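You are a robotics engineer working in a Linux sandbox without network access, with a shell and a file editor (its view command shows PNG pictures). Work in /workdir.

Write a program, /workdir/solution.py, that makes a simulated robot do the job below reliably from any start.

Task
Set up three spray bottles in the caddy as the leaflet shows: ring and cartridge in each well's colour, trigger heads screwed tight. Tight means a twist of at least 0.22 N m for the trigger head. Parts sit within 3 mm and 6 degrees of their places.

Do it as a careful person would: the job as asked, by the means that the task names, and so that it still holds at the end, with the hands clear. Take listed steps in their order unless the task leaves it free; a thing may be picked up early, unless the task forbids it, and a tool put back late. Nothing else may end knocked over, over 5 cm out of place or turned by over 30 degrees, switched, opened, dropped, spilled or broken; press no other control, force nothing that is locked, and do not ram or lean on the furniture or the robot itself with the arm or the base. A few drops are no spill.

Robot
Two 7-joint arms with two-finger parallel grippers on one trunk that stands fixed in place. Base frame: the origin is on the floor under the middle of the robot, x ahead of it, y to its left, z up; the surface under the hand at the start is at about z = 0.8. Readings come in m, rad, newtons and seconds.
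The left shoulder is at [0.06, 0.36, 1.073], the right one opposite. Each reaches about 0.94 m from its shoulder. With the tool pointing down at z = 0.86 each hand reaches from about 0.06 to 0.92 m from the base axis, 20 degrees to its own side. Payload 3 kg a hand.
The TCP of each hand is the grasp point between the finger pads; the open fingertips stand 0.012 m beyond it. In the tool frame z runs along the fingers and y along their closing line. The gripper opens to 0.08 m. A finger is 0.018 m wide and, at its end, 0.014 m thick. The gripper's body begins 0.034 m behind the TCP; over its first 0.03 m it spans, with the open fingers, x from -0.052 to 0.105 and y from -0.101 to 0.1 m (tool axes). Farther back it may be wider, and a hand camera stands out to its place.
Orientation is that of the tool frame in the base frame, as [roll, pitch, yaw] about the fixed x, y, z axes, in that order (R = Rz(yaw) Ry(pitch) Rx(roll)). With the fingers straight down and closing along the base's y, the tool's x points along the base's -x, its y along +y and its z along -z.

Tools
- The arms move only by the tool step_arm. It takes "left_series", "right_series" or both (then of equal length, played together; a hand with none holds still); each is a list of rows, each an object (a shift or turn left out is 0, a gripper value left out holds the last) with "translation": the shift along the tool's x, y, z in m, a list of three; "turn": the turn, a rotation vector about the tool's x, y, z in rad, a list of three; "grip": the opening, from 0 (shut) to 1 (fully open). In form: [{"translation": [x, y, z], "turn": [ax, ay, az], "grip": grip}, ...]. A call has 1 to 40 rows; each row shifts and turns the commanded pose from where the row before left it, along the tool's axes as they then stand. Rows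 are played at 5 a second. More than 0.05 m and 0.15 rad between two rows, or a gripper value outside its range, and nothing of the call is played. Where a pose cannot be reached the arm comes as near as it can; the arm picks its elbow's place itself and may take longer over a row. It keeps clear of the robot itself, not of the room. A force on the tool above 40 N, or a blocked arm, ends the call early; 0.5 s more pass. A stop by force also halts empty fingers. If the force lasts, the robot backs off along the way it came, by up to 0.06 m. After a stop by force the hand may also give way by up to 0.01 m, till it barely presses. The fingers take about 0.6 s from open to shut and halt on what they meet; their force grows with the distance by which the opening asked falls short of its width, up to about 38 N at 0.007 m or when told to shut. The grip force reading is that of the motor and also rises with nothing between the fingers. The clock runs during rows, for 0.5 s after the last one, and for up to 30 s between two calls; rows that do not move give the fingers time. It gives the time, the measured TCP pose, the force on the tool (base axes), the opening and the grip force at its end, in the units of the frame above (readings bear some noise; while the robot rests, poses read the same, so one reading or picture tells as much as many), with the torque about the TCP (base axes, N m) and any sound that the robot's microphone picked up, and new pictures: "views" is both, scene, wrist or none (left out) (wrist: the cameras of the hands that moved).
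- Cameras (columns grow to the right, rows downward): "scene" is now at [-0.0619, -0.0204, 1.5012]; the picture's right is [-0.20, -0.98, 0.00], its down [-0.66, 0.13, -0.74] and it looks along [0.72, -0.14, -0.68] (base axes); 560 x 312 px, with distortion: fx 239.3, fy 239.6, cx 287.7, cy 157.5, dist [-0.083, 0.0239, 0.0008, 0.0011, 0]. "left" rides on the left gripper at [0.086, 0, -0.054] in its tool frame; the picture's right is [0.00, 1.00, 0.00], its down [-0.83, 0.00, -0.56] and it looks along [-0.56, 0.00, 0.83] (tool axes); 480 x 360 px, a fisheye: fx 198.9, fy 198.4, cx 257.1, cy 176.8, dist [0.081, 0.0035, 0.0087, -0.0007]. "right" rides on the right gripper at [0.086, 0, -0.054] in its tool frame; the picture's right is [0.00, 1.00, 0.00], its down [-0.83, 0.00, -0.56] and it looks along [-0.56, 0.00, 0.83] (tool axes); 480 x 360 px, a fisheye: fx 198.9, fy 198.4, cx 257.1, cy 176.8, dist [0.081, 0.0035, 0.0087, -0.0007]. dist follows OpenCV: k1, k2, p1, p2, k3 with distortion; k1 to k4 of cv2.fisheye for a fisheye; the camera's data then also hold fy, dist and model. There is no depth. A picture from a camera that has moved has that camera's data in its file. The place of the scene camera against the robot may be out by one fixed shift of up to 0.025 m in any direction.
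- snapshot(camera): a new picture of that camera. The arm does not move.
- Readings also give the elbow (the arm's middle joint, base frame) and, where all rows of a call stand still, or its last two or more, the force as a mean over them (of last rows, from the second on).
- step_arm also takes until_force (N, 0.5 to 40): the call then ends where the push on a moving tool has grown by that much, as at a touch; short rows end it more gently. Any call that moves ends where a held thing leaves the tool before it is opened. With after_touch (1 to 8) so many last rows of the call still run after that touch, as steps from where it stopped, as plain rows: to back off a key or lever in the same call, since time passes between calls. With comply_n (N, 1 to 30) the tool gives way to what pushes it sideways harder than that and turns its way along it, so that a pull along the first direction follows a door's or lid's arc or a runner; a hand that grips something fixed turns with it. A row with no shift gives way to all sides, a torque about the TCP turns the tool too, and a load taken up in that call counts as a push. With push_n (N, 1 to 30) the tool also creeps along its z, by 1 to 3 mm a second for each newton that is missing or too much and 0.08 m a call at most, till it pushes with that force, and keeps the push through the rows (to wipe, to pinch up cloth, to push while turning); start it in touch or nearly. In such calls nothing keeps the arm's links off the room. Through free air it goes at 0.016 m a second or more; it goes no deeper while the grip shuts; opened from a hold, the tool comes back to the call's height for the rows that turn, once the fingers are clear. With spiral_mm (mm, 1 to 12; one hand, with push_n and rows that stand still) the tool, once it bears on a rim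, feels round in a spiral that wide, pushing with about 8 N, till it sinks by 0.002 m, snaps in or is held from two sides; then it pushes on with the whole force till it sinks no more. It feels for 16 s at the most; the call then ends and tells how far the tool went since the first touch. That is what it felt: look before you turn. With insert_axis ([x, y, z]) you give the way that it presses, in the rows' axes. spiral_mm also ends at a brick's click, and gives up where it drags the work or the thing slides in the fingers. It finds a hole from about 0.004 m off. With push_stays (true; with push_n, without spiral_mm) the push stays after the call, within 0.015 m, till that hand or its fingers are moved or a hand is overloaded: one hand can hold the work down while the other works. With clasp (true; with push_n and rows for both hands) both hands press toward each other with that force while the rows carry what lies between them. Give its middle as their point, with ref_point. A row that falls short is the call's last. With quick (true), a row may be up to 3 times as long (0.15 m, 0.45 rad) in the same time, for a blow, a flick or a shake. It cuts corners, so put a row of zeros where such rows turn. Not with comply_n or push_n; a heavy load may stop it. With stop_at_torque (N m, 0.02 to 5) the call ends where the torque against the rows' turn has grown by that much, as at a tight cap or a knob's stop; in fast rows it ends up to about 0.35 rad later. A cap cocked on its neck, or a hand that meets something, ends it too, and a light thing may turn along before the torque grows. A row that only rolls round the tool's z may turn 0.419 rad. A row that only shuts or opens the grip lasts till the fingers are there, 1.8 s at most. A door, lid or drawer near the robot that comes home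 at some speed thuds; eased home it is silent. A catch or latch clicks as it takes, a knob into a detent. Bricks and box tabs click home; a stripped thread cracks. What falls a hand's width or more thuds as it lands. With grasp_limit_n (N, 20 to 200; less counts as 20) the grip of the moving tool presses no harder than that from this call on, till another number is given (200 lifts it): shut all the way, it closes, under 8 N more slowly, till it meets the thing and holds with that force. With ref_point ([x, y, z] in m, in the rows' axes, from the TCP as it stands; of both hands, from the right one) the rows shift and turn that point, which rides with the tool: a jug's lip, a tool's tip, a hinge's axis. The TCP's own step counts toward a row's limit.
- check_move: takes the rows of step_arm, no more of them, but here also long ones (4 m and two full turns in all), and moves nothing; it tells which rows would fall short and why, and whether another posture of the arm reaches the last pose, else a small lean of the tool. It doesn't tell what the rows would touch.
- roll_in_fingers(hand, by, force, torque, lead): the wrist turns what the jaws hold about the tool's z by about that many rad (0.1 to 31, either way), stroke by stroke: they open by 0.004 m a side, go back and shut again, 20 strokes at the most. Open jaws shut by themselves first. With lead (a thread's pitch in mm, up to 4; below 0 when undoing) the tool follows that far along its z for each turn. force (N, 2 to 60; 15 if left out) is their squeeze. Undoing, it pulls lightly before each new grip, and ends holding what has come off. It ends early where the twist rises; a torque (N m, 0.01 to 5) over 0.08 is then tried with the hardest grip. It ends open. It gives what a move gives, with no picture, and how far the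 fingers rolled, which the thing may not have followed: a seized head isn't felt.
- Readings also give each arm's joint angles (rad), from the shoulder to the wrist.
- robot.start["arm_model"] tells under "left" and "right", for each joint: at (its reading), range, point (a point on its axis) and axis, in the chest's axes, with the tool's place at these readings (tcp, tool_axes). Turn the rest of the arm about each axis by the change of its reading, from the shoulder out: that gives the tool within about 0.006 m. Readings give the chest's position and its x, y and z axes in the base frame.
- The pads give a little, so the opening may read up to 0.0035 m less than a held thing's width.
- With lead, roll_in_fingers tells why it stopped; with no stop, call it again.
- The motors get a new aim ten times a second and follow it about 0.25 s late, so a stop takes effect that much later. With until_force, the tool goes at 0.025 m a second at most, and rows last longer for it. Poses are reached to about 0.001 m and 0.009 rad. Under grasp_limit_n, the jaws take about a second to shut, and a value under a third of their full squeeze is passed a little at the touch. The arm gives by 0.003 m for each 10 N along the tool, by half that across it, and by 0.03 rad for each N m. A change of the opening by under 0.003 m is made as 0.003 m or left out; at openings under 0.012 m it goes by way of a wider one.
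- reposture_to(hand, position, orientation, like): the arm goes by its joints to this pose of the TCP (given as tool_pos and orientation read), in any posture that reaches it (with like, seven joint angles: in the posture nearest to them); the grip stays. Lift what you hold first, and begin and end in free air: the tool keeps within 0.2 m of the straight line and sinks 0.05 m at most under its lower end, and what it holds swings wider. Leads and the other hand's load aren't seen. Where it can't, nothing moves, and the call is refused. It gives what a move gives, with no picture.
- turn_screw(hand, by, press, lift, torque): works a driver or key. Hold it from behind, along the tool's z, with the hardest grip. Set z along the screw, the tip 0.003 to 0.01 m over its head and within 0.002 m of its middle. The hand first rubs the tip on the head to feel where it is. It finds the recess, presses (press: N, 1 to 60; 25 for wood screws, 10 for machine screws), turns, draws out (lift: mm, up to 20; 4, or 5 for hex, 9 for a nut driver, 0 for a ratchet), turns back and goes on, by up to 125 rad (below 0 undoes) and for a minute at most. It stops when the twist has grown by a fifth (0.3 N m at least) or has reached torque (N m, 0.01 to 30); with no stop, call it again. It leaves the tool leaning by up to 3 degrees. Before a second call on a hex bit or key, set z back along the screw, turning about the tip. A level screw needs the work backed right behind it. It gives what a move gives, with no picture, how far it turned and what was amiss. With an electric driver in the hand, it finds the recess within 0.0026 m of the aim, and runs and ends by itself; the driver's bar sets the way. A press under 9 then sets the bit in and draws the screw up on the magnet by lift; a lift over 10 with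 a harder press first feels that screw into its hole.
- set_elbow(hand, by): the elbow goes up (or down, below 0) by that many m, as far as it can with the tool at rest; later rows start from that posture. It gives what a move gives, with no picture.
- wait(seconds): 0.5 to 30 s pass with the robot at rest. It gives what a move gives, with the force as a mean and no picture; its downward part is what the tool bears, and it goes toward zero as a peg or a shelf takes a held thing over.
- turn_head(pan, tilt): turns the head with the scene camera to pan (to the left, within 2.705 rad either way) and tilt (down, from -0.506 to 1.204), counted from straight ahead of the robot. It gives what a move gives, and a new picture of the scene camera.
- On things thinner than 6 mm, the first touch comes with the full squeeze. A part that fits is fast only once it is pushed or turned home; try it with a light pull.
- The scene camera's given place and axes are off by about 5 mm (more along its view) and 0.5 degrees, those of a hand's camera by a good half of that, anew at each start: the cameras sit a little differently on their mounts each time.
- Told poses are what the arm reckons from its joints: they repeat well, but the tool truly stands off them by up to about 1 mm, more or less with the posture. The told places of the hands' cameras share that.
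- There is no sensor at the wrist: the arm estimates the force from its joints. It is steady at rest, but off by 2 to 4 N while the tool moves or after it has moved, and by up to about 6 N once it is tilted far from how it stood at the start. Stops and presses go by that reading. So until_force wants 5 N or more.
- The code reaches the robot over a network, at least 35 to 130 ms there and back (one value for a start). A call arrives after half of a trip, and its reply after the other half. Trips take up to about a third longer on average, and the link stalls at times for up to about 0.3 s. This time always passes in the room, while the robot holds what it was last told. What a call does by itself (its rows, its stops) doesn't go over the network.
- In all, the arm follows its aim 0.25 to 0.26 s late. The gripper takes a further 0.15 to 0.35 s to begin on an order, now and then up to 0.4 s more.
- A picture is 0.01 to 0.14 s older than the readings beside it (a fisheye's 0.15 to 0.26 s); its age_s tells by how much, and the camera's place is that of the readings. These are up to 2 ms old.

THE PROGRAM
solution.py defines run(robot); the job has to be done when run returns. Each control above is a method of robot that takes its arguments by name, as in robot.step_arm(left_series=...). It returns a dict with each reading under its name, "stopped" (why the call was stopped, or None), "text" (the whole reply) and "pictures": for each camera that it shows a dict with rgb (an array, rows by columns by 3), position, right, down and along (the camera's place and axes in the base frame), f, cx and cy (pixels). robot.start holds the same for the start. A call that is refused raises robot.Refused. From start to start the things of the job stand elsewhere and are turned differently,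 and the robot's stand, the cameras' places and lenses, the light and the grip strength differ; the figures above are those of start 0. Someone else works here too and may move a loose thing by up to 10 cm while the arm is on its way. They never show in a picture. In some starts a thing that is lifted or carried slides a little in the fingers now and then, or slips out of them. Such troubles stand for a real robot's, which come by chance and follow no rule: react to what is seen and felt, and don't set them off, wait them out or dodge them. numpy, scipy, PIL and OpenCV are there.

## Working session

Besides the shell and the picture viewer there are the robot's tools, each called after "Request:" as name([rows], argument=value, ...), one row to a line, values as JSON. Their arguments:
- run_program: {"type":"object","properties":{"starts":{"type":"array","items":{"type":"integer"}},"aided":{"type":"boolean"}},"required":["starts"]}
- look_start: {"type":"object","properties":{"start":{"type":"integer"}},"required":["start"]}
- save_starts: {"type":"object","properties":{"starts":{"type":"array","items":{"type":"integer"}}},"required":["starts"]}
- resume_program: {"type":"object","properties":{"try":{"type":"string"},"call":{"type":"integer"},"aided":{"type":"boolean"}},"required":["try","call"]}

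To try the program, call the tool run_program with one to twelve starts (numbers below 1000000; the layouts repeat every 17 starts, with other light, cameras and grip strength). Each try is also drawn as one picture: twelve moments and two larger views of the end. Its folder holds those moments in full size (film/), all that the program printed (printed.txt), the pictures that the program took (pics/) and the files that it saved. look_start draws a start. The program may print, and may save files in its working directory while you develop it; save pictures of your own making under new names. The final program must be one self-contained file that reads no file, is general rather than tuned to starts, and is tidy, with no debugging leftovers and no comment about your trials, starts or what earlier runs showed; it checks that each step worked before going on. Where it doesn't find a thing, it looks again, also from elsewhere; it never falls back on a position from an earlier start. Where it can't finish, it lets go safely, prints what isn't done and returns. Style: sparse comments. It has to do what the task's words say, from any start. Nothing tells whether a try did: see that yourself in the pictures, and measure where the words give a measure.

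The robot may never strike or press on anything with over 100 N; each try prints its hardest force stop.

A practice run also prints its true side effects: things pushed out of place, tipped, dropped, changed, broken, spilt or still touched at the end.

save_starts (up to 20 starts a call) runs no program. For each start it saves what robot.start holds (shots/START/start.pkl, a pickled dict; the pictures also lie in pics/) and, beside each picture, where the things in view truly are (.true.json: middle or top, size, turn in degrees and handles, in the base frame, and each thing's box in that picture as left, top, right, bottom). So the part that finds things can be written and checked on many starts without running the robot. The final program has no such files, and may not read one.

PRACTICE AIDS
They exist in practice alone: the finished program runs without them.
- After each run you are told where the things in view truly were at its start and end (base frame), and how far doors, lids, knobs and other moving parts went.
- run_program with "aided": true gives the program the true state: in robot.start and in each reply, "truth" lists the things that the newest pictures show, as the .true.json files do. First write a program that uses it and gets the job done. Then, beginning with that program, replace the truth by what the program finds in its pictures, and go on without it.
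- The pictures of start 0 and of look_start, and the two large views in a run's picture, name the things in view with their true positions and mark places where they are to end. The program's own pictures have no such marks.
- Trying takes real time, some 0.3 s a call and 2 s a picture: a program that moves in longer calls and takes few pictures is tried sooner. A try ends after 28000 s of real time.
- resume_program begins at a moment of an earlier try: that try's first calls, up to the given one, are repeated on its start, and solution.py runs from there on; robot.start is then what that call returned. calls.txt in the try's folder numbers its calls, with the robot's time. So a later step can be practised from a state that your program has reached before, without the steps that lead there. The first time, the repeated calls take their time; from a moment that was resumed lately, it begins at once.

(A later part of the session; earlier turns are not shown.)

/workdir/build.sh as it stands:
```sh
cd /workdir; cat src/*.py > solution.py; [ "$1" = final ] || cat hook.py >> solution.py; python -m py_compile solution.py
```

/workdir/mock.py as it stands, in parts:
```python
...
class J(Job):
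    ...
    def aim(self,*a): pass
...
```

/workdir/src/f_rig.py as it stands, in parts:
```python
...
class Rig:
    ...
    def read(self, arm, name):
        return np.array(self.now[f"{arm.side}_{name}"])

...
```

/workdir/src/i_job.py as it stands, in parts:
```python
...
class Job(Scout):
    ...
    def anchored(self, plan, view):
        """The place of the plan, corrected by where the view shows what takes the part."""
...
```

```bash
cd /workdir; cat src/e_plan.py
```

```text
# ---------------------------------------------------------------- ways to hold a part

HOVER = 70 * MM
CROWN, LIFT = 149 * MM, 127 * MM  # where a standing head is held, and how far it is lifted to clear its post
SAG = {"bottle": 22 * MM, "ring": 8 * MM, "cartridge": 12 * MM, "head": 40 * MM}  # a part may hang lower than reckoned
SPINS = {"bottle": 4, "ring": 24, "cartridge": 24, "head": 1}


class Holds:
    """Tool poses in a part's frame, before and after the jaws have centred the part.

    The hand comes to an exact hold along its own z, to a rough one from straight above.
    """

    def __init__(self, T, shut, width, opening, cost, rough):
        self.T, self.shut, self.width, self.opening, self.cost, self.rough = T, shut, width, opening, cost, rough


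def exact_holds(name, rows):
    """From rows of spin, height, tilt, flip, how far the TCP stays back, width, opening and cost."""
    spin, height, tilt, flip, back, width, opening, cost = np.transpose(rows)
    T = turn(Z, spin * DEG) @ shift(Z, height * MM) @ turn(Y, tilt * DEG + np.pi) @ turn(Z, flip * np.pi)
    T = T @ shift(-Z, back * MM)
    fits = hand_gaps(SHAPES[name].skin, T, opening * MM, HOVER) > 1.4 * MM
    return Holds(T[fits], T[fits], width[fits] * MM, opening[fits] * MM, cost[fits], False)


def lean_cost(tilt):
    """Leaning back puts the camera below the part, from where it sees little of the well."""
    return abs(tilt) / 25 + max(-45 - tilt, 0) / 15


def ring_height(tilt):
    return 2 + 12 * np.cos(tilt * DEG) + 9 * abs(np.sin(tilt * DEG))


HOLDS = {
    "bottle": exact_holds("bottle", [
        (0, height, tilt, 0, 0, 49, 66, lean_cost(tilt) + cost) for tilt in range(-135, 136, 15)
        for height, cost in ((85.5, 2), (82.5, 0), (77, -0.2), (62, 0), (40, 0), (18, 1))]),
    "ring": exact_holds("red ring", [
        (0, ring_height(tilt) + more, tilt, 0, 0, 44, 58, abs(tilt) / 15 + more)
        for tilt in range(-45, 46, 15) for more in (0, 2.5)]),
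    "cartridge": exact_holds("red cartridge", [
        (0, 47.5, tilt, 0, back, 28, 42, lean_cost(tilt) + back / 2) for tilt in range(-90, 91, 15) for back in (0, 6)]
        + [(0, 25, tilt, 0, 0, 20.5, 38, 3 + lean_cost(tilt) / 2) for tilt in range(-135, 136, 15)]),
    # The camera rides on the shroud's side, from where it sees the tube's end and the post.
    "head": exact_holds("head", [
        (spin, 102.5, tilt, 0, back, 36, 45, abs(spin % 180 - 90) / 12 + cost + back / 2)
        for spin in (60, 75, 90, 105, 120, 240, 255, 270, 285, 300) for back in (0, 4)
        for tilt, cost in ((87, 1), (85, 0), (82.5, 2), (80, 6), (74, 12))]),
    "lying head": exact_holds("head", [
        (spin, 102.5, tilt, flip, back, 36, 45, abs(spin % 180 - 90) / 12 + abs(tilt - 100) / 20 + back / 2)
        for spin in (60, 75, 90, 105, 120, 240, 255, 270, 285, 300) for tilt in range(45, 150, 10)
        for flip in (0, 1) for back in (0, 5)]),
    "standing head": exact_holds("head", [
        (0, CROWN / MM, tilt, flip, 0, 21, 44, 10 * flip + abs(tilt)) for flip in (0, 1) for tilt in (0, -13, 13)]),
}
# How a part in a well is made fast: pressed down with the fingertips or, if it is a head, held to be screwed.
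FASTENINGS = {"bottle": exact_holds("bottle", [(0, 130, 0, 0, 0, 14, 14, 0)]),
              "ring": exact_holds("red ring", [(0, 28, 0, 0, 0, 33, 33, 0)]),
              "cartridge": exact_holds("red cartridge", [(0, 63, 0, 0, 0, 6, 6, 0)]),
              "head": exact_holds("head", [(0, CROWN / MM, 0, flip, 0, 21, 44, flip) for flip in (0, 1)])}
# Where else a part can be pinched: the ends of the line on which the TCP may lie, the turn of the closing line,
# width, depth of the pads, spins, and how far the closing jaws may draw the part along.
ENDWISE = turn(X, np.pi / 2)
PINCHES = {
    "bottle": [((0, 0, 15), (0, 0, 84), pose(), 49, 9, 4, 10), ((0, 0, 100), (0, 0, 110), pose(), 27.6, 9, 360, 10)],
    "ring": [((0, 0, 5), (0, 0, 5), pose(), 44, 13, 360, 15), ((0, 18.2, 6), (0, 18.2, 6), pose(), 7.4, 12, 360, 33)],
    "cartridge": [((0, 0, 47.5), (0, 0, 47.5), pose(), 28, 8, 360, 8), ((0, 0, 10), (0, 0, 34), pose(), 20.5, 8, 360, 20),
                  ((0, 0, 24.3), (0, 0, 24.3), ENDWISE, 48.6, 8, 1, 12)],
    "head": [((0, 0, 10), (0, 0, 84), pose(), 4, 6, 360, 3), ((0, 0, 103), (0, 0, 105), pose(), 36, 8, 360, 12),
             ((17, 0, 124.3), (12.5, 0, 124.3), ENDWISE, 59, 12, 1, 8), ((-13, 0, 124.3), (-12, 0, 124.3), ENDWISE, 59, 12, 1, 8),
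             ((55, 0, 146.2), (49, 0, 146.2), ENDWISE, 12, 9, 1, 6)],
}


def pinched(pinch, genes):
    """Rough holds at a pinch, from rows of numbers between 0 and 1."""
    worst, best, closing, width, depth, spins, draw = pinch
    spin, place, tilt, flip, roll, aside, back, play = genes.T
    roll, play, line = (roll - 0.5) * 60 * DEG, 6 + 10 * play, np.subtract(worst, best)
    aside = (2 * aside - 1) * abs(2 * aside - 1) * np.minimum((80 - width - play) / 2, draw)
    back = back * (depth - width / 2 * abs(np.sin(roll)))
    T = turn(Z, np.floor(spin * spins) * 2 * np.pi / spins) @ shift(best + np.outer(place, line), MM)
    T = T @ closing @ turn(Y, 2 * np.pi * tilt) @ turn(Z, np.round(flip) * np.pi)
    cost = abs(roll) / (8 * DEG) + abs(aside) / 5 + back / 6 + place * np.linalg.norm(line) / 25
    return Holds(T @ turn(X, roll) @ shift(Y, aside * MM) @ shift(-Z, back * MM), T @ shift(-Z, back * MM),
                 np.full(len(T), width * MM), (width + play + 2 * abs(aside)) * MM, cost, True)


def rough_holds(arms, world, body, thorough=True):
    """Searches for holds that keep clear of everything around the body."""
    def pressed(holds):
        """The cost of the closing jaws drawing the body against something."""
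        gaps = world.load_gaps(carry(body.T @ holds.T @ inv(holds.shut), outline))[1]
        return 4 * np.maximum(touching - gaps, 0) / MM

    def merit(pinch, genes):
        holds = pinched(pinch, genes)
        T = body.T @ holds.T
        floors, zones = world.room_gaps(T, holds.opening)
        spare = np.max([arm.spare_reach(T) for arm in arms], 0)
        gaps = np.array([touchy(floors), zones, touchy(spare - 2 * MM), -0.1 * T[:, 2, 2] - 0.04, *np.ones((2, len(T)))])
        live = np.flatnonzero(gaps.min(0) > -25 * MM)
        gaps[-2, live] = touchy(hand_gaps(skin, T[live], holds.opening[live], far=4 * MM))
        live = np.flatnonzero(gaps.min(0) > -25 * MM)
        gaps[-1, live] = hand_gaps(world.points, T[live], holds.opening[live])
        live, merits = np.flatnonzero(gaps.min(0) > -25 * MM), 1e6 * gaps.min(0)
        if len(live):
            merits[live] = -snug(gaps[:, live], -np.inf).sum(0) - holds.cost[live] - pressed(pinched(pinch, genes[live]))
        return merits

    def touchy(gaps):
        return np.interp(gaps, MM * np.array([-99, 1.5, 4]), MM * np.array([-300, 1.5, 14]))

    random, skin, outline, found, top = np.random.default_rng(0), body.skin, body.shape.skin[::3], [], -np.inf
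    touching = min(world.load_gaps(skin[None])[1, 0], 0)
    for attempt in range(4):
        for pinch, flip in itertools.product(PINCHES[body.kind], (0.0, 1.0)):
            genes = random.random((1200, 8))
            for spread in (0.15, 0.12, 0.07, 0.04) * (1 + bool(attempt)) + (0.02, 0):
                genes[:, 3] = flip
                merits = merit(pinch, genes)
                best = genes[np.argsort(-merits)[:12]]
                genes = np.vstack([best] + [best + spread * random.normal(size=best.shape) * (0.3, 1, 0.3, 0, 2, 2, 2, 2)
                                            for _ in range(10)])
                genes[:, 4:], genes[:, 1] = np.clip(genes[:, 4:], 0, 1), np.clip(genes[:, 1], 0, 1)
            holds, top = pinched(pinch, best[::2]), max(top, merits.max())
            fits = hand_gaps(skin, body.T @ holds.T, holds.opening) > 0.8 * MM
            columns = holds.T, holds.shut, holds.width, holds.opening, holds.cost + pressed(holds)
            found.append([column[fits] for column in columns])
        if top > -12 or not thorough:
            break
    return Holds(*(np.concatenate(column) for column in zip(*found)), True)


def standing(body):
    return body.kind == "head" and lean(body.T) < 30 * DEG


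def holds_for(body, goal):
    if standing(body):
        return HOLDS["standing head"]
    return HOLDS["lying head" if body.kind == "head" and goal.kind == "mat" else body.kind]


# ---------------------------------------------------------------- planning

def spun(poses, count):
    return (np.array(poses)[:, None] @ turn(Z, np.arange(count) * 2 * np.pi / count)).reshape(-1, 4, 4)


def alike_poses(body):
    """The poses that look the same as the body's; round parts start with their y axis level."""
    T = body.T
    if SPINS[body.kind] > 4 and lean(T) > 3 * DEG:
        T = T @ turn(Z, heading(T[2, :3]))
    return spun([T], SPINS[body.kind])


def tight(gaps, least):
    """The cost of small gaps; infinite below the least."""
    return np.where(gaps > least, (np.maximum(13 * MM - gaps, 0) / (4 * MM)) ** 2, np.inf)


def snug(gaps, least):
    """The same for the hand beside a thing, where the last millimetres count most."""
    return tight(gaps, least) + 1.5 * np.maximum(4 - gaps / MM, 0) ** 2


def reach(arm, world, poses, holds, base, hover=None, most=120):
    """Costs and postures for the part in each pose (rows) with each hold (columns).

    With a hover, the part is in the hand and comes down from where that shifts it to.
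    """
    rise = 0 if hover is None else hover[2, 3]
    cost = np.array(np.broadcast_to(base, (len(poses), len(holds.T))), float)
    postures = np.zeros(cost.shape + (7,))
    p, h = np.nonzero(np.isfinite(cost))
    T, total = poses[p] @ (holds.shut if rise else holds.T)[h], cost[p, h]

    def keep(chosen):
        nonlocal p, h, T, total
        p, h, T, total = p[chosen], h[chosen], T[chosen], total[chosen]
        return len(p)

    def best(count):
        order = np.argsort(total + 3 * np.random.default_rng(0).random(len(p)))
        return keep(order[np.isfinite(total[order])][:count])

    cost[:] = np.inf
    total += np.where(T[:, 2, 2] < 0.2, tight(arm.spare_reach(T), 0), np.inf)
    if not best(30 * most):
        return cost, postures
    floors, zones = world.room_gaps(T, holds.opening[h])
    total += np.where(floors > 1 * MM, tight(zones, 1 * MM), np.inf)
    if not best(8 * most):
        return cost, postures
    gaps = hand_gaps(world.points, T, holds.opening[h], 0 if holds.rough else HOVER)
    for share in (0.3, 0.6, 1) if rise else ():
        tilted = np.flatnonzero((gaps > 1 * MM) & (T[:, 2, 2] > -0.999))
        above = shift(Z, share * rise) @ T[tilted]
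        gaps[tilted] = np.minimum(gaps[tilted], hand_gaps(world.points, above, holds.width[h[tilted]]))
    total += snug(gaps, -0.5 * MM if holds.rough else 2.5 * MM)
    if not best(most):
        return cost, postures
    q, strain = arm.solve(T)
    gaps, ends = world.arm_gaps(arm, q), [shift(Z, HOVER) @ T if holds.rough else T @ shift(-Z, HOVER)]
    for end in ends + ([shift(Z, rise) @ T, hover @ T] if rise else []):
        there, error = arm.inverse(end, q, 6)
        gaps = np.minimum(gaps, np.where(error < 1 * MM, world.arm_gaps(arm, there), -1))
    across = np.maximum(-np.sign(arm.shoulder[1]) * T[:, 1, 3] - 0.1, 0)
    cost[p, h], postures[p, h] = total + strain + tight(gaps, 0) + 30 * across, q
    return cost, postures


class Goal:
    """Poses at which a part may be put, and their costs. It enters the place at `mouth` above them.

    Before that, the hand looks from a little higher, and from `beside` them.
    """

    def __init__(self, kind, poses, mouth, cost=0.0, beside=(0, 0, 0)):
        self.kind, self.poses, self.cost = kind, np.array(poses), np.zeros(len(poses)) + cost
        self.mouth, self.hover, self.drop = mouth, pose(beside + (mouth + 28 * MM) * Z), 0.0

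    def variants(self):
        """The goal, then the same from its other side, or a little above the mat for fingers below the part."""
        yield self
        if self.kind == "well" and self.hover[0, 3]:
            goal = copy.copy(self)
            goal.hover, goal.cost = pose(self.hover[:3, 3] * (-1, -1, 1)), self.cost + 3
            yield goal
        for drop in (4 * MM, 8 * MM) if self.kind == "mat" else ():
            goal = copy.copy(self)
            goal.poses, goal.drop, goal.cost = shift(Z, drop) @ self.poses, drop, self.cost + drop / MM
            yield goal


class Plan:
    def __init__(self, body, cost, arm, holds, h, pick, q_pick, goal, g, q_place):
        self.body, self.cost, self.arm, self.pick, self.q_pick, self.rough = body, cost, arm, pick, q_pick, holds.rough
        self.goal, self.place, self.q_place = goal, goal.poses[g], q_place
        self.hold, self.shut, self.width, self.opening = holds.T[h], holds.shut[h], holds.width[h], holds.opening[h]

    def least_gap(self, world):
        """On the hand's way to the part, and on its way out with it."""
        T, load = self.pick @ self.hold, carry(inv(self.shut), self.body.shape.skin)
        return min(way_out(self.arm, world, T, self.opening, part=self.body.skin)[1],
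                   way_out(self.arm, world, T, self.width, load)[1])


def first(plans):
    return next(filter(None, plans), None)


def cheapest(plans):
    return min(filter(None, plans), key=lambda plan: plan.cost, default=None)


def plan_move(arms, world, body, goal, holds=None):
    """The best way for one arm to take the body straight to the goal, or None."""
    if not goal or not len(goal.poses):
        return None
    holds, plans = holds or holds_for(body, goal), []
    poses = body.T[None] if holds.rough else alike_poses(body)
    tools = poses[:, None] @ holds.T
    base = holds.cost + sum(15 * (np.linalg.norm(tools - failed, axis=(2, 3)) < 0.5) for failed in body.failed)
    for arm in arms if len(holds.T) else ():
        pick, q_pick = reach(arm, world, poses, holds, base, shift(Z, LIFT) if standing(body) else None)
        place, q_place = reach(arm, world, goal.poses, holds, pick.min(0) + goal.cost[:, None], goal.hover)
        for h in np.flatnonzero(np.isfinite(place.min(0))):
            p, g = pick[:, h].argmin(), place[:, h].argmin()
            plans.append(Plan(body, place[g, h], arm, holds, h, poses[p], q_pick[p, h], goal, g, q_place[g, h]))
    checked = []
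    for plan in sorted(plans, key=lambda plan: plan.cost):
        if len(checked) == 8 or checked and cheapest(checked).cost <= plan.cost:
            break
        gap = FAR if standing(body) or holds is FASTENINGS[body.kind] else plan.least_gap(world)
        plan.cost += 6 * max(2.5 - gap / MM, 0) if gap > -1.5 * MM else np.inf
        checked.append(plan)
    return cheapest(plan for plan in checked if plan.cost < np.inf)


def onward(arms, world, body, stops, goal):
    """The cost of taking the body from each of the stops on to the goal."""
    holds, count, costs = holds_for(body.at(stops[0]), goal), SPINS[body.kind], []
    for arm in arms:
        place = reach(arm, world, goal.poses, holds, holds.cost + goal.cost[:, None], goal.hover)[0].min(0)
        pick = reach(arm, world, spun(stops, count), holds, place, most=300)[0]
        costs.append(pick.reshape(len(stops), -1).min(1))
    return np.min(costs, 0)


def free_spots(board, points, count):
    """Places on the mat with the most room around them."""
    spots = carry(board.T, block(np.arange(-0.11, 0.1, 0.02), np.arange(-0.33, 0.34, 0.02), [0]))
    room = np.minimum(cKDTree(points[:, :2]).query(spots[:, :2])[0], 0.11)
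    merit = room - 0.05 * np.linalg.norm(spots[:, :2] - board.T[:2, 3] + (0.1, 0), axis=1)
    chosen = []
    for _ in range(count):
        chosen.append(spots[merit.argmax()] * (1, 1, 0))
        merit[np.linalg.norm(spots[:, :2] - chosen[-1][:2], axis=1) < 0.05] = -np.inf
    return chosen


def layby(arms, board, world, later, body, goal, avoid):
    """A goal of places on the mat from which the body can go on to the given goal in the later world."""
    attitudes = [] if body.kind == "head" else resting(body.name, 0, MAT, (0, 30, 60) if body.kind == "bottle" else [0])
    if body.kind in LYING and lean(body.T) > 60 * DEG:
        lying = resting(body.name, LYING[body.kind], MAT, range(0, 360, 20))
        attitudes += [T for T in lying if body.kind != "head" or T[2, 1] * body.T[2, 1] >= 0]
    taken = np.vstack([world.points, later.points, avoid])
    stops = np.array([pose(spot) @ T for spot in free_spots(board, taken, 8) for T in attitudes])
    skins = carry(stops, body.shape.skin[::3])
    room = cKDTree(taken).query(skins, distance_upper_bound=FAR)[0].min(1)
    inside = (abs(carry(inv(board.T), skins)[..., :2]) < (0.152, 0.385)).mean((1, 2)) > 0.97
    stops, room = stops[(room > 14 * MM) & inside], room[(room > 14 * MM) & inside]
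    if not len(stops):
        return None
    cost = np.minimum(onward(arms, later, body, stops, goal), 60) + 3 * (lean(stops) > 0.1) + tight(room / 2, 0)
    return Goal("mat", spun(stops, SPINS[body.kind]), SAG[body.kind] + 10 * MM, np.repeat(cost, SPINS[body.kind]))


def way_out(arm, world, T, opening, load=None, part=None):
    """Poses through which the hand gets from T into the open, and the least gap on the way.

    It carries the load, or its open fingers pass the part.
    """
    def gaps_at(steps):
        poses = shift(steps.reshape(-1, 3), 1) @ T
        gaps = np.minimum(world.gaps(poses, opening), arm.spare_reach(poses) + 5 * MM)
        if part is not None:
            gaps = np.minimum(gaps, hand_gaps(part, poses, opening, far=FAR) + 3 * MM)
        if load is not None:
            loaded = world.load_gaps(carry(poses, load))
            gone = np.linalg.norm(steps.reshape(-1, 3), axis=1)
            touch = np.clip(2.5 * MM - loaded[:, :1], 0, [0 * gone + FAR, np.interp(gone, (0, 0.07), (4 * MM, 1 * MM))])
            gaps = np.minimum(gaps, np.min(loaded + touch, 0))
        return gaps.reshape(steps.shape[:2])

    def risk(gaps):
        return np.exp(-np.minimum(gaps, 8 * MM) / (1.5 * MM))

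    def best_of(paths):
        steps = np.hstack([paths, paths[:, -1:] + np.outer(range(1, 16), 8 * MM * Z)])
        gaps, last = gaps_at(steps), paths.shape[1] - 1
        high = np.where(steps[..., 2] > min(50 * MM, paths[0, -1, 2] - MM), gaps, -1)[:, last:]
        ends = last + np.where(high.max(1) > 18 * MM, (high > 18 * MM).argmax(1), high.argmax(1))
        gaps = np.where(np.arange(gaps.shape[1]) <= ends[:, None], np.minimum(gaps, 8 * MM), 8 * MM)
        risks = risk(gaps).sum(1)
        risks[:2] *= (0.5, 0.7) if load is None else (0.7, 0.5)
        best = risks.argmin()
        stops = [*bends(paths[best]), steps[best, ends[best]]][:None if ends[best] > last else -1]
        return [pose(step) @ T for step in stops], gaps[best].min()

    shares = np.linspace(0, 1, 19)[:, None]
    plain = np.array([-HOVER * T[:3, 2], HOVER * Z])[:, None] * shares
    way, gap = best_of(plain)
    if gap > 2.4 * MM or gaps_at(np.zeros((1, 1, 3))) < gap + 0.2 * MM:
        return way, gap
    steep = MM * lathe((6, 55), (14, 55), (35, 55), sides=8)[:, None] * shares
    fans = [MM * lathe((54, rise), sides=36)[:, None] * shares for rise in (8, 30)]
    return best_of(np.vstack([plain, steep, *(winding(fan, risk(gaps_at(fan))) for fan in fans)]))


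def winding(fan, risks):
    """The safest paths of several lengths outward through a fan of rays; they may cross from ray to ray."""
    rays, rings = risks.shape
    totals, paths, found = np.zeros(rays), fan.copy(), []
    for k in range(1, rings):
        across = np.linalg.norm(fan[:, None, k] - fan[:, k], axis=2) / np.linalg.norm(fan[0, 1])
        options = np.where(across < 1.5, totals + across * (0.01 + 0.3 * risks[:, k, None]), np.inf)
        totals, paths = options.min(1) + risks[:, k], paths[options.argmin(1)]
        paths[:, k:] = fan[:, k, None]
        if k % 3 == 0:
            found.append(paths[np.argsort(totals + 3 * risks[:, k])[:6:2]])
    return np.vstack(found)


def bends(path):
    """The points at which the path changes its direction, and its end."""
    path = path[np.r_[True, np.diff(path, axis=0).any(1)]]
    legs = unit(np.diff(path, axis=0))
    return path[1:][np.r_[np.sum(legs[1:] * legs[:-1], 1) < 0.999, True]]


def route(arm, world, begin, end, opening, load):
    """Postures through which the arm gets from one posture to another, raised as far as needed."""
    ends, best = arm.forward(np.array([begin, end]))[0], (-np.inf, None)
    for level, back in ((0, 0), (1.0, 0), (1.07, 0), (1.14, 0), (1.22, 0), (1.14, 0.12), (1.25, 0.15)):
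        raised = ends.copy()
        raised[:, 2, 3] = np.maximum(raised[:, 2, 3], level)
        raised[:, 0, 3] -= back
        vias = arm.inverse(raised, np.array([begin, end]), 10, 0)[0]
        stops = [begin, *vias[np.linalg.norm(raised - ends, axis=(1, 2)) > 10 * MM], end]
        q = np.vstack([np.linspace(a, b, int(abs(b - a).max() / 0.04) + 2) for a, b in zip(stops, stops[1:])])
        T = arm.forward(q)[0]
        gaps = np.minimum(world.gaps(T, opening), world.arm_gaps(arm, q) + 10 * MM)
        gaps = gaps if load is None else np.minimum(gaps, world.load_gaps(carry(T, load)).min(0))
        wanted = np.minimum(*(gaps[k] + 0.15 * np.linalg.norm(T[:, :3, 3] - T[k, :3, 3], axis=1) for k in (0, -1)))
        spare = np.min(gaps - np.minimum(wanted - 0.2 * abs(wanted), 22 * MM))
        if load is not None:  # what is carried stays over the counter
            x = carry(world.back @ T, load.mean(0)[None])[:, 0, 0]
            spare = min(spare, max(x.min() - min(x[0], x[-1], FLOORS[0, 0, 0] + 40 * MM) + 15 * MM, -5 * MM))
        if spare >= 0:
            return stops[1:]
        best = max(best, (spare, stops[1:]), key=lambda pair: pair[0])
    return best[1] if best[0] > -12 * MM else None
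```

```bash
cd /workdir; sh build.sh; export OMP_NUM_THREADS=1; (timeout 500 python mock.py 4 > m4.txt 2>&1 &); timeout 500 python mock.py 11 > m14.txt 2>&1; sleep 20; tail -n 25 m4.txt m14.txt | cut -c1-170
```

```text
==> m4.txt <==
== 4 calls 82 short 0.0  47s (31)  hH(156,4)>m(-113,-146)rR12 c40g0.5; ^^^^^^^^^^^^^^^^^^^^^^^^^^^^^^^^^^^^^^^^^^^^^^^|  File "/workdir/src/b_vision.py", line 136, in <ge

==> m14.txt <==
== 11 calls 113 short 0.0  33s (23)  hH(50,-6)>m(27,-223)rR4 c23; rR(168,-142)>m(-110,-289)rR7 c38g1.7; gC(186,-56)>m(-92,210)rR20 c35g3.6; ^^^^^^^^^^^^^^^^^^^^^^^^^^^^^^
```

```bash
cd /workdir; cat m4.txt; echo; cat m14.txt; echo; cat mock.py | head -120
```

```text
== 4 calls 82 short 0.0  47s (31)  hH(156,4)>m(-113,-146)rR12 c40g0.5; ^^^^^^^^^^^^^^^^^^^^^^^^^^^^^^^^^^^^^^^^^^^^^^^|  File "/workdir/src/b_vision.py", line 136, in <genexpr>|    return sum(edges.count / max(edges.total, 1) for edges in (Edges(body, view, 1, others) for view in views))|                                                               ~~~~~^^^^^^^^^^^^^^^^^^^^^^^|  File "/workdir/src/b_vision.py", line 89, in __init__|    shape, eye = body.shape, view.T[:3, 3]|                             ^^^^^^|AttributeError: 'NoneType' object has no attribute 'T'||Trying again: 'NoneType' object has no attribute 'T'.|Not done: bottle of the red well, bottle of the blue well, bottle of the green well, ring of the red well, ring of the blue well, ring of the green well, cartridge of the red well, cartridge of the blue well, cartridge of the green well, head of the red well, head of the blue well, head of the green well.

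== 11 calls 113 short 0.0  33s (23)  hH(50,-6)>m(27,-223)rR4 c23; rR(168,-142)>m(-110,-289)rR7 c38g1.7; gC(186,-56)>m(-92,210)rR20 c35g3.6; ^^^^^^^^^^^^^^^^^^^^^^^^^^^^^^^^^^^^^^^^^^^^^^^|  File "/workdir/src/b_vision.py", line 136, in <genexpr>|    return sum(edges.count / max(edges.total, 1) for edges in (Edges(body, view, 1, others) for view in views))|                                                               ~~~~~^^^^^^^^^^^^^^^^^^^^^^^|  File "/workdir/src/b_vision.py", line 89, in __init__|    shape, eye = body.shape, view.T[:3, 3]|                             ^^^^^^|AttributeError: 'NoneType' object has no attribute 'T'||Trying again: 'NoneType' object has no attribute 'T'.|Not done: bottle of the red well, bottle of the blue well, bottle of the green well, ring of the red well, ring of the blue well, ring of the green well, cartridge of the red well, cartridge of the blue well, cartridge of the green well, head of the red well, head of the blue well, head of the green well.

from pl import *
import warnings,traceback
class Mock:
    class Refused(Exception): pass
    def __init__(s,start):
        s.start=start; s.now={k:v for k,v in start.items() if k not in('pictures',)}; s.A={k:Arm(k,start) for k in('left','right')}; s.n=0; s.short=0; s.bad=set()
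    def set(s,h,q):
        T=s.A[h].forward(q[None])[0][0]; s.now[h+'_joint angles']=q; s.now[h+'_tool_pos']=T[:3,3]; s.now[h+'_orientation']=Rotation.from_matrix(T[:3,:3]).as_euler('xyz')
    def out(s,stop=None): s.n+=1; return dict(s.now,stopped=stop)
    def reposture_to(s,hand,position,orientation,like): s.set(hand,np.array(like)); return s.out()
    def wait(s,seconds): return s.out()
    def step_arm(s,**k):
        h='left' if 'left_series' in k else 'right'; a=s.A[h]; q=np.array(s.now[h+'_joint angles']); T=a.forward(q[None])[0][0]
        for i,r in enumerate(k[h+'_series']):
            t,w=np.array(r.get('translation',[0,0,0.])),np.array(r.get('turn',[0,0,0.]))
            assert np.linalg.norm(t)<=.05 and np.linalg.norm(w)<=(.419 if not w[:2].any() and not t.any() else .15),r
            T=T@twist(np.r_[t,w])
            if 'grip' in r: assert 0<=r['grip']<=1; s.now[h+'_gripper_width']=r['grip']*.08 or s.job.plan.width-.0015
            if t.any(): q,e=a.inverse(T[None],q[None],5,0); q=q[0]; s.short=max(s.short,e[0]); e[0]>.002 and s.bad.add(' '.join(f.name for f in traceback.extract_stack()[-6:-3])+' '+s.job.plan.body.name)
            else: q=q+np.eye(7)[6]*w[2]
        s.set(h,q); return s.out('torque' if 'stop_at_torque' in k and abs(k[h+'_series'][0]['turn'][2])<.06 else None)
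class J(Job):
    def survey(self):
        for arm in self.arms: self.park(arm)
        self.scene=self.given; self.scene.zones=[]; self.views_all_over()
    def sighted(self,body,*a):
        b=body.at(body.T); b.score=1; return b
    def sits(self,*a): return True
    def seen_grip(self,*a): return self.grip
    def aim(self,*a): pass
    def follow_caddy(self,*a): pass
    def tighten(self,arm): return True
    def review(self,around=None): self.views_all_over() if around is None else self.views_around(around)
    def choose(self):
        t=time.time(); p=super().choose(); self.tc+=time.time()-t; T,P=p.pick@p.hold,p.place@p.shut
        rel=lambda x:'(%d,%d)'%tuple((x-self.scene.board.T[:3,3])[:2]*1000)
        if p.goal.kind!='well' or p.cost>12: self.o+=f' {p.body.name[0]}{p.body.kind[0].upper()}{rel(p.body.centre)}>{p.goal.kind[0]}{rel(p.place[:3,3]) if p.goal.kind=="mat" else "" if p.goal.kind=="well" else "PN"[bool((p.place-self.scene.board.T)[0,3]<.05)]}{p.arm.side[0]}{"R%d"%(p.width*1000) if p.rough else ""} c{p.cost:.0f}'+(f'g{g*1000:.1f};' if not standing(p.body) and (g:=p.least_gap(self.scene.world(p.body)))<.0049 else ';')
        return p
_st=J.step
def st(self,d):
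    try: _st(self,d)
    except Trouble: raise
    except Exception: print(traceback.format_exc()[-500:]); raise
J.step=st
Rig.look=lambda self,arm:None
warnings.simplefilter('ignore')
if __name__=='__main__':
  for s in map(int,sys.argv[1:]):
    arms,sc=scene(s); r=Mock(pickle.load(open(f'shots/{s}/start.pkl','rb'))); j=r.job=J(r); j.given=sc; j.o=''; j.tc=0; t=time.time()
    import io,contextlib; f=io.StringIO()
    with contextlib.redirect_stdout(f):
        try: j.run()
        except Exception: print(traceback.format_exc()[-700:])
    L=f.getvalue().strip().split('\n'); L=list(dict.fromkeys(L))
    print(f'== {s} calls {r.n} short {r.short*1000:.1f} {r.bad or ""} {time.time()-t:.0f}s ({j.tc:.0f})',j.o,'|'.join(L).replace('All three bottles are set up.','OK'),flush=True)
```

```bash
cd /workdir; python - <<'E'
s=open('mock.py').read()
s=s.replace("    def aim(self,*a): pass\n","    def aim(self,*a): pass\n    def anchored(self,plan,view): return plan.place\n")
open('mock.py','w').write(s)
E
export OMP_NUM_THREADS=1; (timeout 560 python mock.py 4 0 2 > m4.txt 2>&1 &); timeout 560 python mock.py 11 1 3 > m14.txt 2>&1; sleep 5; cat m4.txt m14.txt | cut -c1-700
```

```text
== 4 calls 336 short 0.0  71s (58)  hH(156,4)>m(-113,-146)rR12 c40g0.5; bB(154,189)>m(-110,229)lR27 c3g3.8; hH(-64,-206)>pPr c17g4.0; hH(102,-116)>wr c14; hH(-4,371)>m(7,376)lR4 c23g4.8; hH(-19,304)>pPr c18g3.7; hH(102,-116)>wr c16; hH(-114,-14)>m(-14,-325)rR12 c26g4.5; hH(-81,-286)>pPr c17g4.0; hH(102,-116)>wr c16; OK
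== 0 calls 323 short 0.0  36s (28)  hH(100,-56)>m(10,-286)rR59 c28g4.1; hH(-65,-299)>pPr c17g4.0; hH(102,-116)>wr c14; hH(-138,-140)>m(-145,-194)rR4 c21; hH(-79,-233)>pPr c17g4.0; hH(102,-116)>wr c16; hH(152,223)>m(-91,370)l c28; hH(-92,293)>pPr c18g3.9; hH(102,-116)>wr c19; OK
== 11 calls 339 short 0.0  40s (32)  hH(50,-6)>m(27,-223)rR4 c23; rR(168,-142)>m(-110,-289)rR7 c38g1.7; gC(186,-56)>m(-92,210)rR20 c35g3.6; hH(0,-295)>pPr c17g4.1; hH(102,-116)>wr c14; hH(94,300)>pPr c20; hH(102,-116)>wr c16; hH(-151,-138)>m(-165,-231)r c25; hH(-89,-245)>pPr c17g4.1; hH(102,-116)>wr c16; OK
== 1 calls 305 short 0.0  44s (32)  hH(92,-32)>m(-71,-170)rR4 c19g2.5; bB(-10,413)>wl c13g2.4; hH(-71,-247)>pPr c4g4.1; hH(-152,-109)>m(-144,-195)r c8; hH(-77,-233)>pPr c4g4.1; hH(36,262)>m(-144,-195)r c8; hH(-77,-233)>pPr c4g4.1; OK
== 3 calls 308 short 0.1  52s (42)  bR(170,-14)>m(-109,-230)rR44 c9g3.5; hH(-162,105)>m(-153,-207)rR4 c10; hH(-103,-266)>pPr c4g4.0; hH(144,-191)>m(65,-308)r c13; hH(-10,-294)>pPr c4g4.0; hH(100,235)>m(-64,-211)r c13; hH(11,-225)>pPr c4g4.0; OK
```

```bash
cd /workdir; cat hook.py; cat m4.txt | tail -1 | cut -c1-600
```

```text
# ======== dev hooks
import os, pickle, time, traceback
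np.set_printoptions(suppress=True, linewidth=200, precision=1)
LOG = open("log.txt", "w"); SHOTS = []; STATES = []; CALLS = [0]; JOB = [None]; T0 = time.process_time()
def log(*a): print(f"[{CALLS[0]} {JOB[0].rig.now['clock']:.0f}s c{time.process_time()-T0:.0f}]", *a, file=LOG, flush=True)
class Spy:
    def __init__(s, r): s.r, s.start, s.Refused, s.last = r, r.start, r.Refused, None
    def __getattr__(s, k):
        def f(**a):
            CALLS[0] += 1
            try: s.last = getattr(s.r, k)(**a)
            except s.Refused as e: log("  refused", k, str(e)[:100]); raise
            extra = [l[:110] for l in s.last["text"].split("\n") if "sound" in l or "heard" in l]
            if "spiral_mm" in a: log("  spiral", s.last["text"][:300].replace("\n", " "))
            if s.last["stopped"] or extra: log("  stop:", k, (s.last["stopped"] or "")[:90].replace("the force on the tool changed by as much as was asked", "F"), *extra)
            return s.last
        return f
def rel(p): return np.round((p[:3] - JOB[0].scene.board.T[:3, 3]) * 1000).astype(int)
def truth_err(b):
    tr = JOB[0].rig.robot.last.get("truth") or []
    key = {"caddy": "bottle caddy", "board": "bottle caddy board", "bottle": "square bottle", "head": "trigger head"}.get(b.name)
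    if b.name == "post": return ""
    tr = [t for t in tr if (t["name"] == key if key else t["name"].startswith(b.name.split()[0]) and t["name"].endswith(b.kind))]
    if not tr: return ""
    t = min(tr, key=lambda t: np.linalg.norm(b.centre - t["centre"]))
    d = (b.centre - t["centre"]) * 1000
    return f"err{d[:2] if b.name == 'board' else d} tilt {lean(b.T)/DEG:.0f}/{t['tilt']} yaw {t['yaw']}"
def diff(a, b):
    return f"{(a[:3, 3] - b[:3, 3]) * 1000} {rotvec(a[:3, :3] @ b[:3, :3].T) / DEG}"
def hook(cls, name):
    def deco(f):
        old = getattr(cls, name); setattr(cls, name, lambda self, *a, **k: f(old, self, *a, **k))
    return deco
def dump(job):
    sc = job.scene; B = lambda b: (b.name, b.T.copy(), b.moves)
    return dict(call=CALLS[0], board=B(sc.board), fixed=[B(b) for b in sc.fixed], loose=[B(b) for b in sc.loose], zones=sc.zones,
                wells=[(w.place, w.colour, [B(b) for b in w.parts.values()]) for w in sc.wells], mounts=[a.mount.copy() for a in job.arms], seats=[job.rig.seats[a] for a in job.arms])
def undump(d):
    def B(x):
        b = Body(x[0], x[1]); b.moves = x[2]; return b
    fixed = [B(x) for x in d["fixed"]]; sc = Scene(B(d["board"]), fixed[0]); sc.fixed, sc.zones = fixed, d["zones"]
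    sc.loose = [B(x) for x in d["loose"]]
    for place, colour, parts in d["wells"]:
        w = Well(sc.caddy, place, colour); w.parts = {b.kind: b for b in map(B, parts)}; sc.wells.append(w)
    return sc
@hook(Rig, "look")
def _(old, self, arm):
    v = old(self, arm); r = self.robot.last; p = dict(r["pictures"][arm.side]); job = JOB[0]
    p["rgb"] = cv2.imencode(".png", np.asarray(p["rgb"]))[1]
    SHOTS.append(dict(picture=p, tool=v.tool, width=self.width(arm), hand=arm.side, seat=self.seats[arm], call=CALLS[0], truth=r.get("truth"), scene=job.scene and dump(job),
                      held=job.held() and (job.plan.body.name, job.grip.copy())))
    return v
@hook(Job, "choose")
def _(old, self):
    STATES.append(dump(self)); pickle.dump((STATES, SHOTS), open("dev.pkl", "wb"))
    p = old(self); T, P = p.pick @ p.hold, p.place @ p.shut
    log(f"PLAN {p.body.name} {rel(p.body.centre)} -> {p.goal.kind} {rel(p.place[:, 3])} {p.arm.side} cost {p.cost:.0f} rough {p.rough} w{p.width*1000:.0f} o{p.opening*1000:.0f} z{p.hold[2,3]*1000:.0f} tilt {180-lean(T)/DEG:.0f}/{180-lean(P)/DEG:.0f}")
    return p
@hook(Scout, "find_parts")
def _(old, self, *a):
    old(self, *a); sc = self.scene
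    log("FOUND", *[f"{b.name[0]}{b.kind[0].upper()}{rel(b.centre)[:2]}t{lean(b.T)/DEG:.0f}:{b.score:.2f}" for b in sc.loose], "missing", sc.missing(), "fixed", len(sc.fixed))
@hook(Scout, "sighted")
def _(old, self, body, views, *a):
    s = old(self, body, views, *a)
    log(f"  track {body.name} #{len(SHOTS)-1} s{s.score:.2f}", f"d{(s.centre - body.centre)[:2]*1000} {rotvec(s.T[:3,:3]@body.T[:3,:3].T)[2]/DEG:.1f}", truth_err(s))
    return s
PATIENCE = 5
@hook(Job, "seen_grip")
def _(old, self, view, *a):
    g = old(self, view, *a); b = self.plan.body.at(view.tool @ g); head = b.kind == "head"
    log(f"  grip #{len(SHOTS)-1} w{self.rig.width(self.plan.arm)*1000:.1f} s{support(Body('held head', b.T) if head else b,[view],within=1.5):.2f}", f"tube {support(Body('tube', b.T),[view]):.2f}" * (head and a == (True,)), diff(g, self.grip), truth_err(b))
    return g
@hook(Job, "screw")
def _(old, self, well):
    arm = self.plan.arm; h = lambda: wrap(heading((inv(well.seat("head")) @ self.rig.tool(arm) @ self.grip)[:3, 0])) / DEG
    log(f"  SCREW from {h():.1f} z{self.rig.tool(arm)[2,3]:.4f} j7 {self.rig.joints(arm)[6]:.2f}"); r = old(self, well); log(f"  SCREWED to {h():.1f}"); return r
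@hook(Job, "enter")
def _(old, self, plan, T, off):
    b = plan.body.at(self.rig.tool(plan.arm) @ self.grip); e = truth_err(b); old(self, plan, T, off)
    log(f"  enter left {(self.rig.tool(plan.arm) - T)[2, 3] * 1000:.1f} w{self.rig.width(plan.arm)*1000:.1f}", e)
@hook(Job, "make_fast")
def _(old, self, well): log("FAST", well.top.name); old(self, well)
@hook(Job, "step")
def _(old, self, doubt):
    try: old(self, doubt)
    except Trouble: raise
    except Exception: log("BUG", traceback.format_exc()); print("BUG"); raise
@hook(Rig, "slide")
def _(old, self, arm, poses, *a, **k):
    r = old(self, arm, poses, *a, **k)
    if r or apart(self.tool(arm), poses[-1])[0] > 1.5 * MM: log("  slide off", diff(self.tool(arm), poses[-1]), self.read(arm, "wrist_force"))
    return r
@hook(Job, "twist")
def _(old, self, arm, *a, **k):
    r = old(self, arm, *a, **k); log(f"  twist {r[0]/DEG:.0f} z{self.rig.tool(arm)[2,3]:.4f} tq {self.rig.read(arm,'torque')[2]:.2f} w{self.rig.width(arm)*1000:.1f}"); return r
@hook(Job, "tighten")
def _(old, self, arm):
    c = CALLS[0]; r = old(self, arm); log(f"  tighten {r} steps {CALLS[0]-c} tq {self.rig.read(arm,'torque')[2]:.2f}"); return r
_init = Trouble.__init__
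def _t(self, *a): _init(self, *a); log("TROUBLE", *a)
Trouble.__init__ = _t
def run(robot):
    spy = Spy(robot)
    if robot.start["clock"] > 1:
        import glob
        name, call = open("/workdir/resume.txt").read().split(); start = pickle.load(open(f"/workdir/runs/{name}/start.pkl", "rb"))
        spy.start = start; job = JOB[0] = Job(spy); job.rig.now = robot.start; CALLS[0] = int(call)
        d = [d for d in pickle.load(open(f"/workdir/runs/{name}/dev.pkl", "rb"))[0] if d["call"] == int(call)][0]
        job.scene = undump(d)
        for arm, m, k in zip(job.arms, d["mounts"], d["seats"]): arm.mount[:] = m; job.rig.seats[arm] = k
    else:
        start = {k: v for k, v in robot.start.items() if k != "pictures"}; start["pictures"] = {h: {k: v for k, v in p.items() if k != "rgb"} for h, p in robot.start["pictures"].items()}; job = JOB[0] = Job(spy)
    pickle.dump(start, open("start.pkl", "wb"))
    try: job.run(); log("END")
    except Exception: log(traceback.format_exc()); print(traceback.format_exc()[-600:])
    finally: pickle.dump((STATES, SHOTS), open("dev.pkl", "wb"))
== 2 calls 285 short 0.0  37s (26)  hH(152,-34)>m(-153,-127)rR4 c16g3.3; hH(-104,-186)>pPr c4g4.1; hH(-67,-395)>pPr c8; hH(116,-163)>m(-113,-167)rR12 c9; hH(-63,-226)>pPr c4g4.1; OK
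```

```bash
cd /workdir; sed -i '/^PATIENCE = 5$/d' hook.py; sh build.sh; cp -r src src_042
```

```text
(no output)
```

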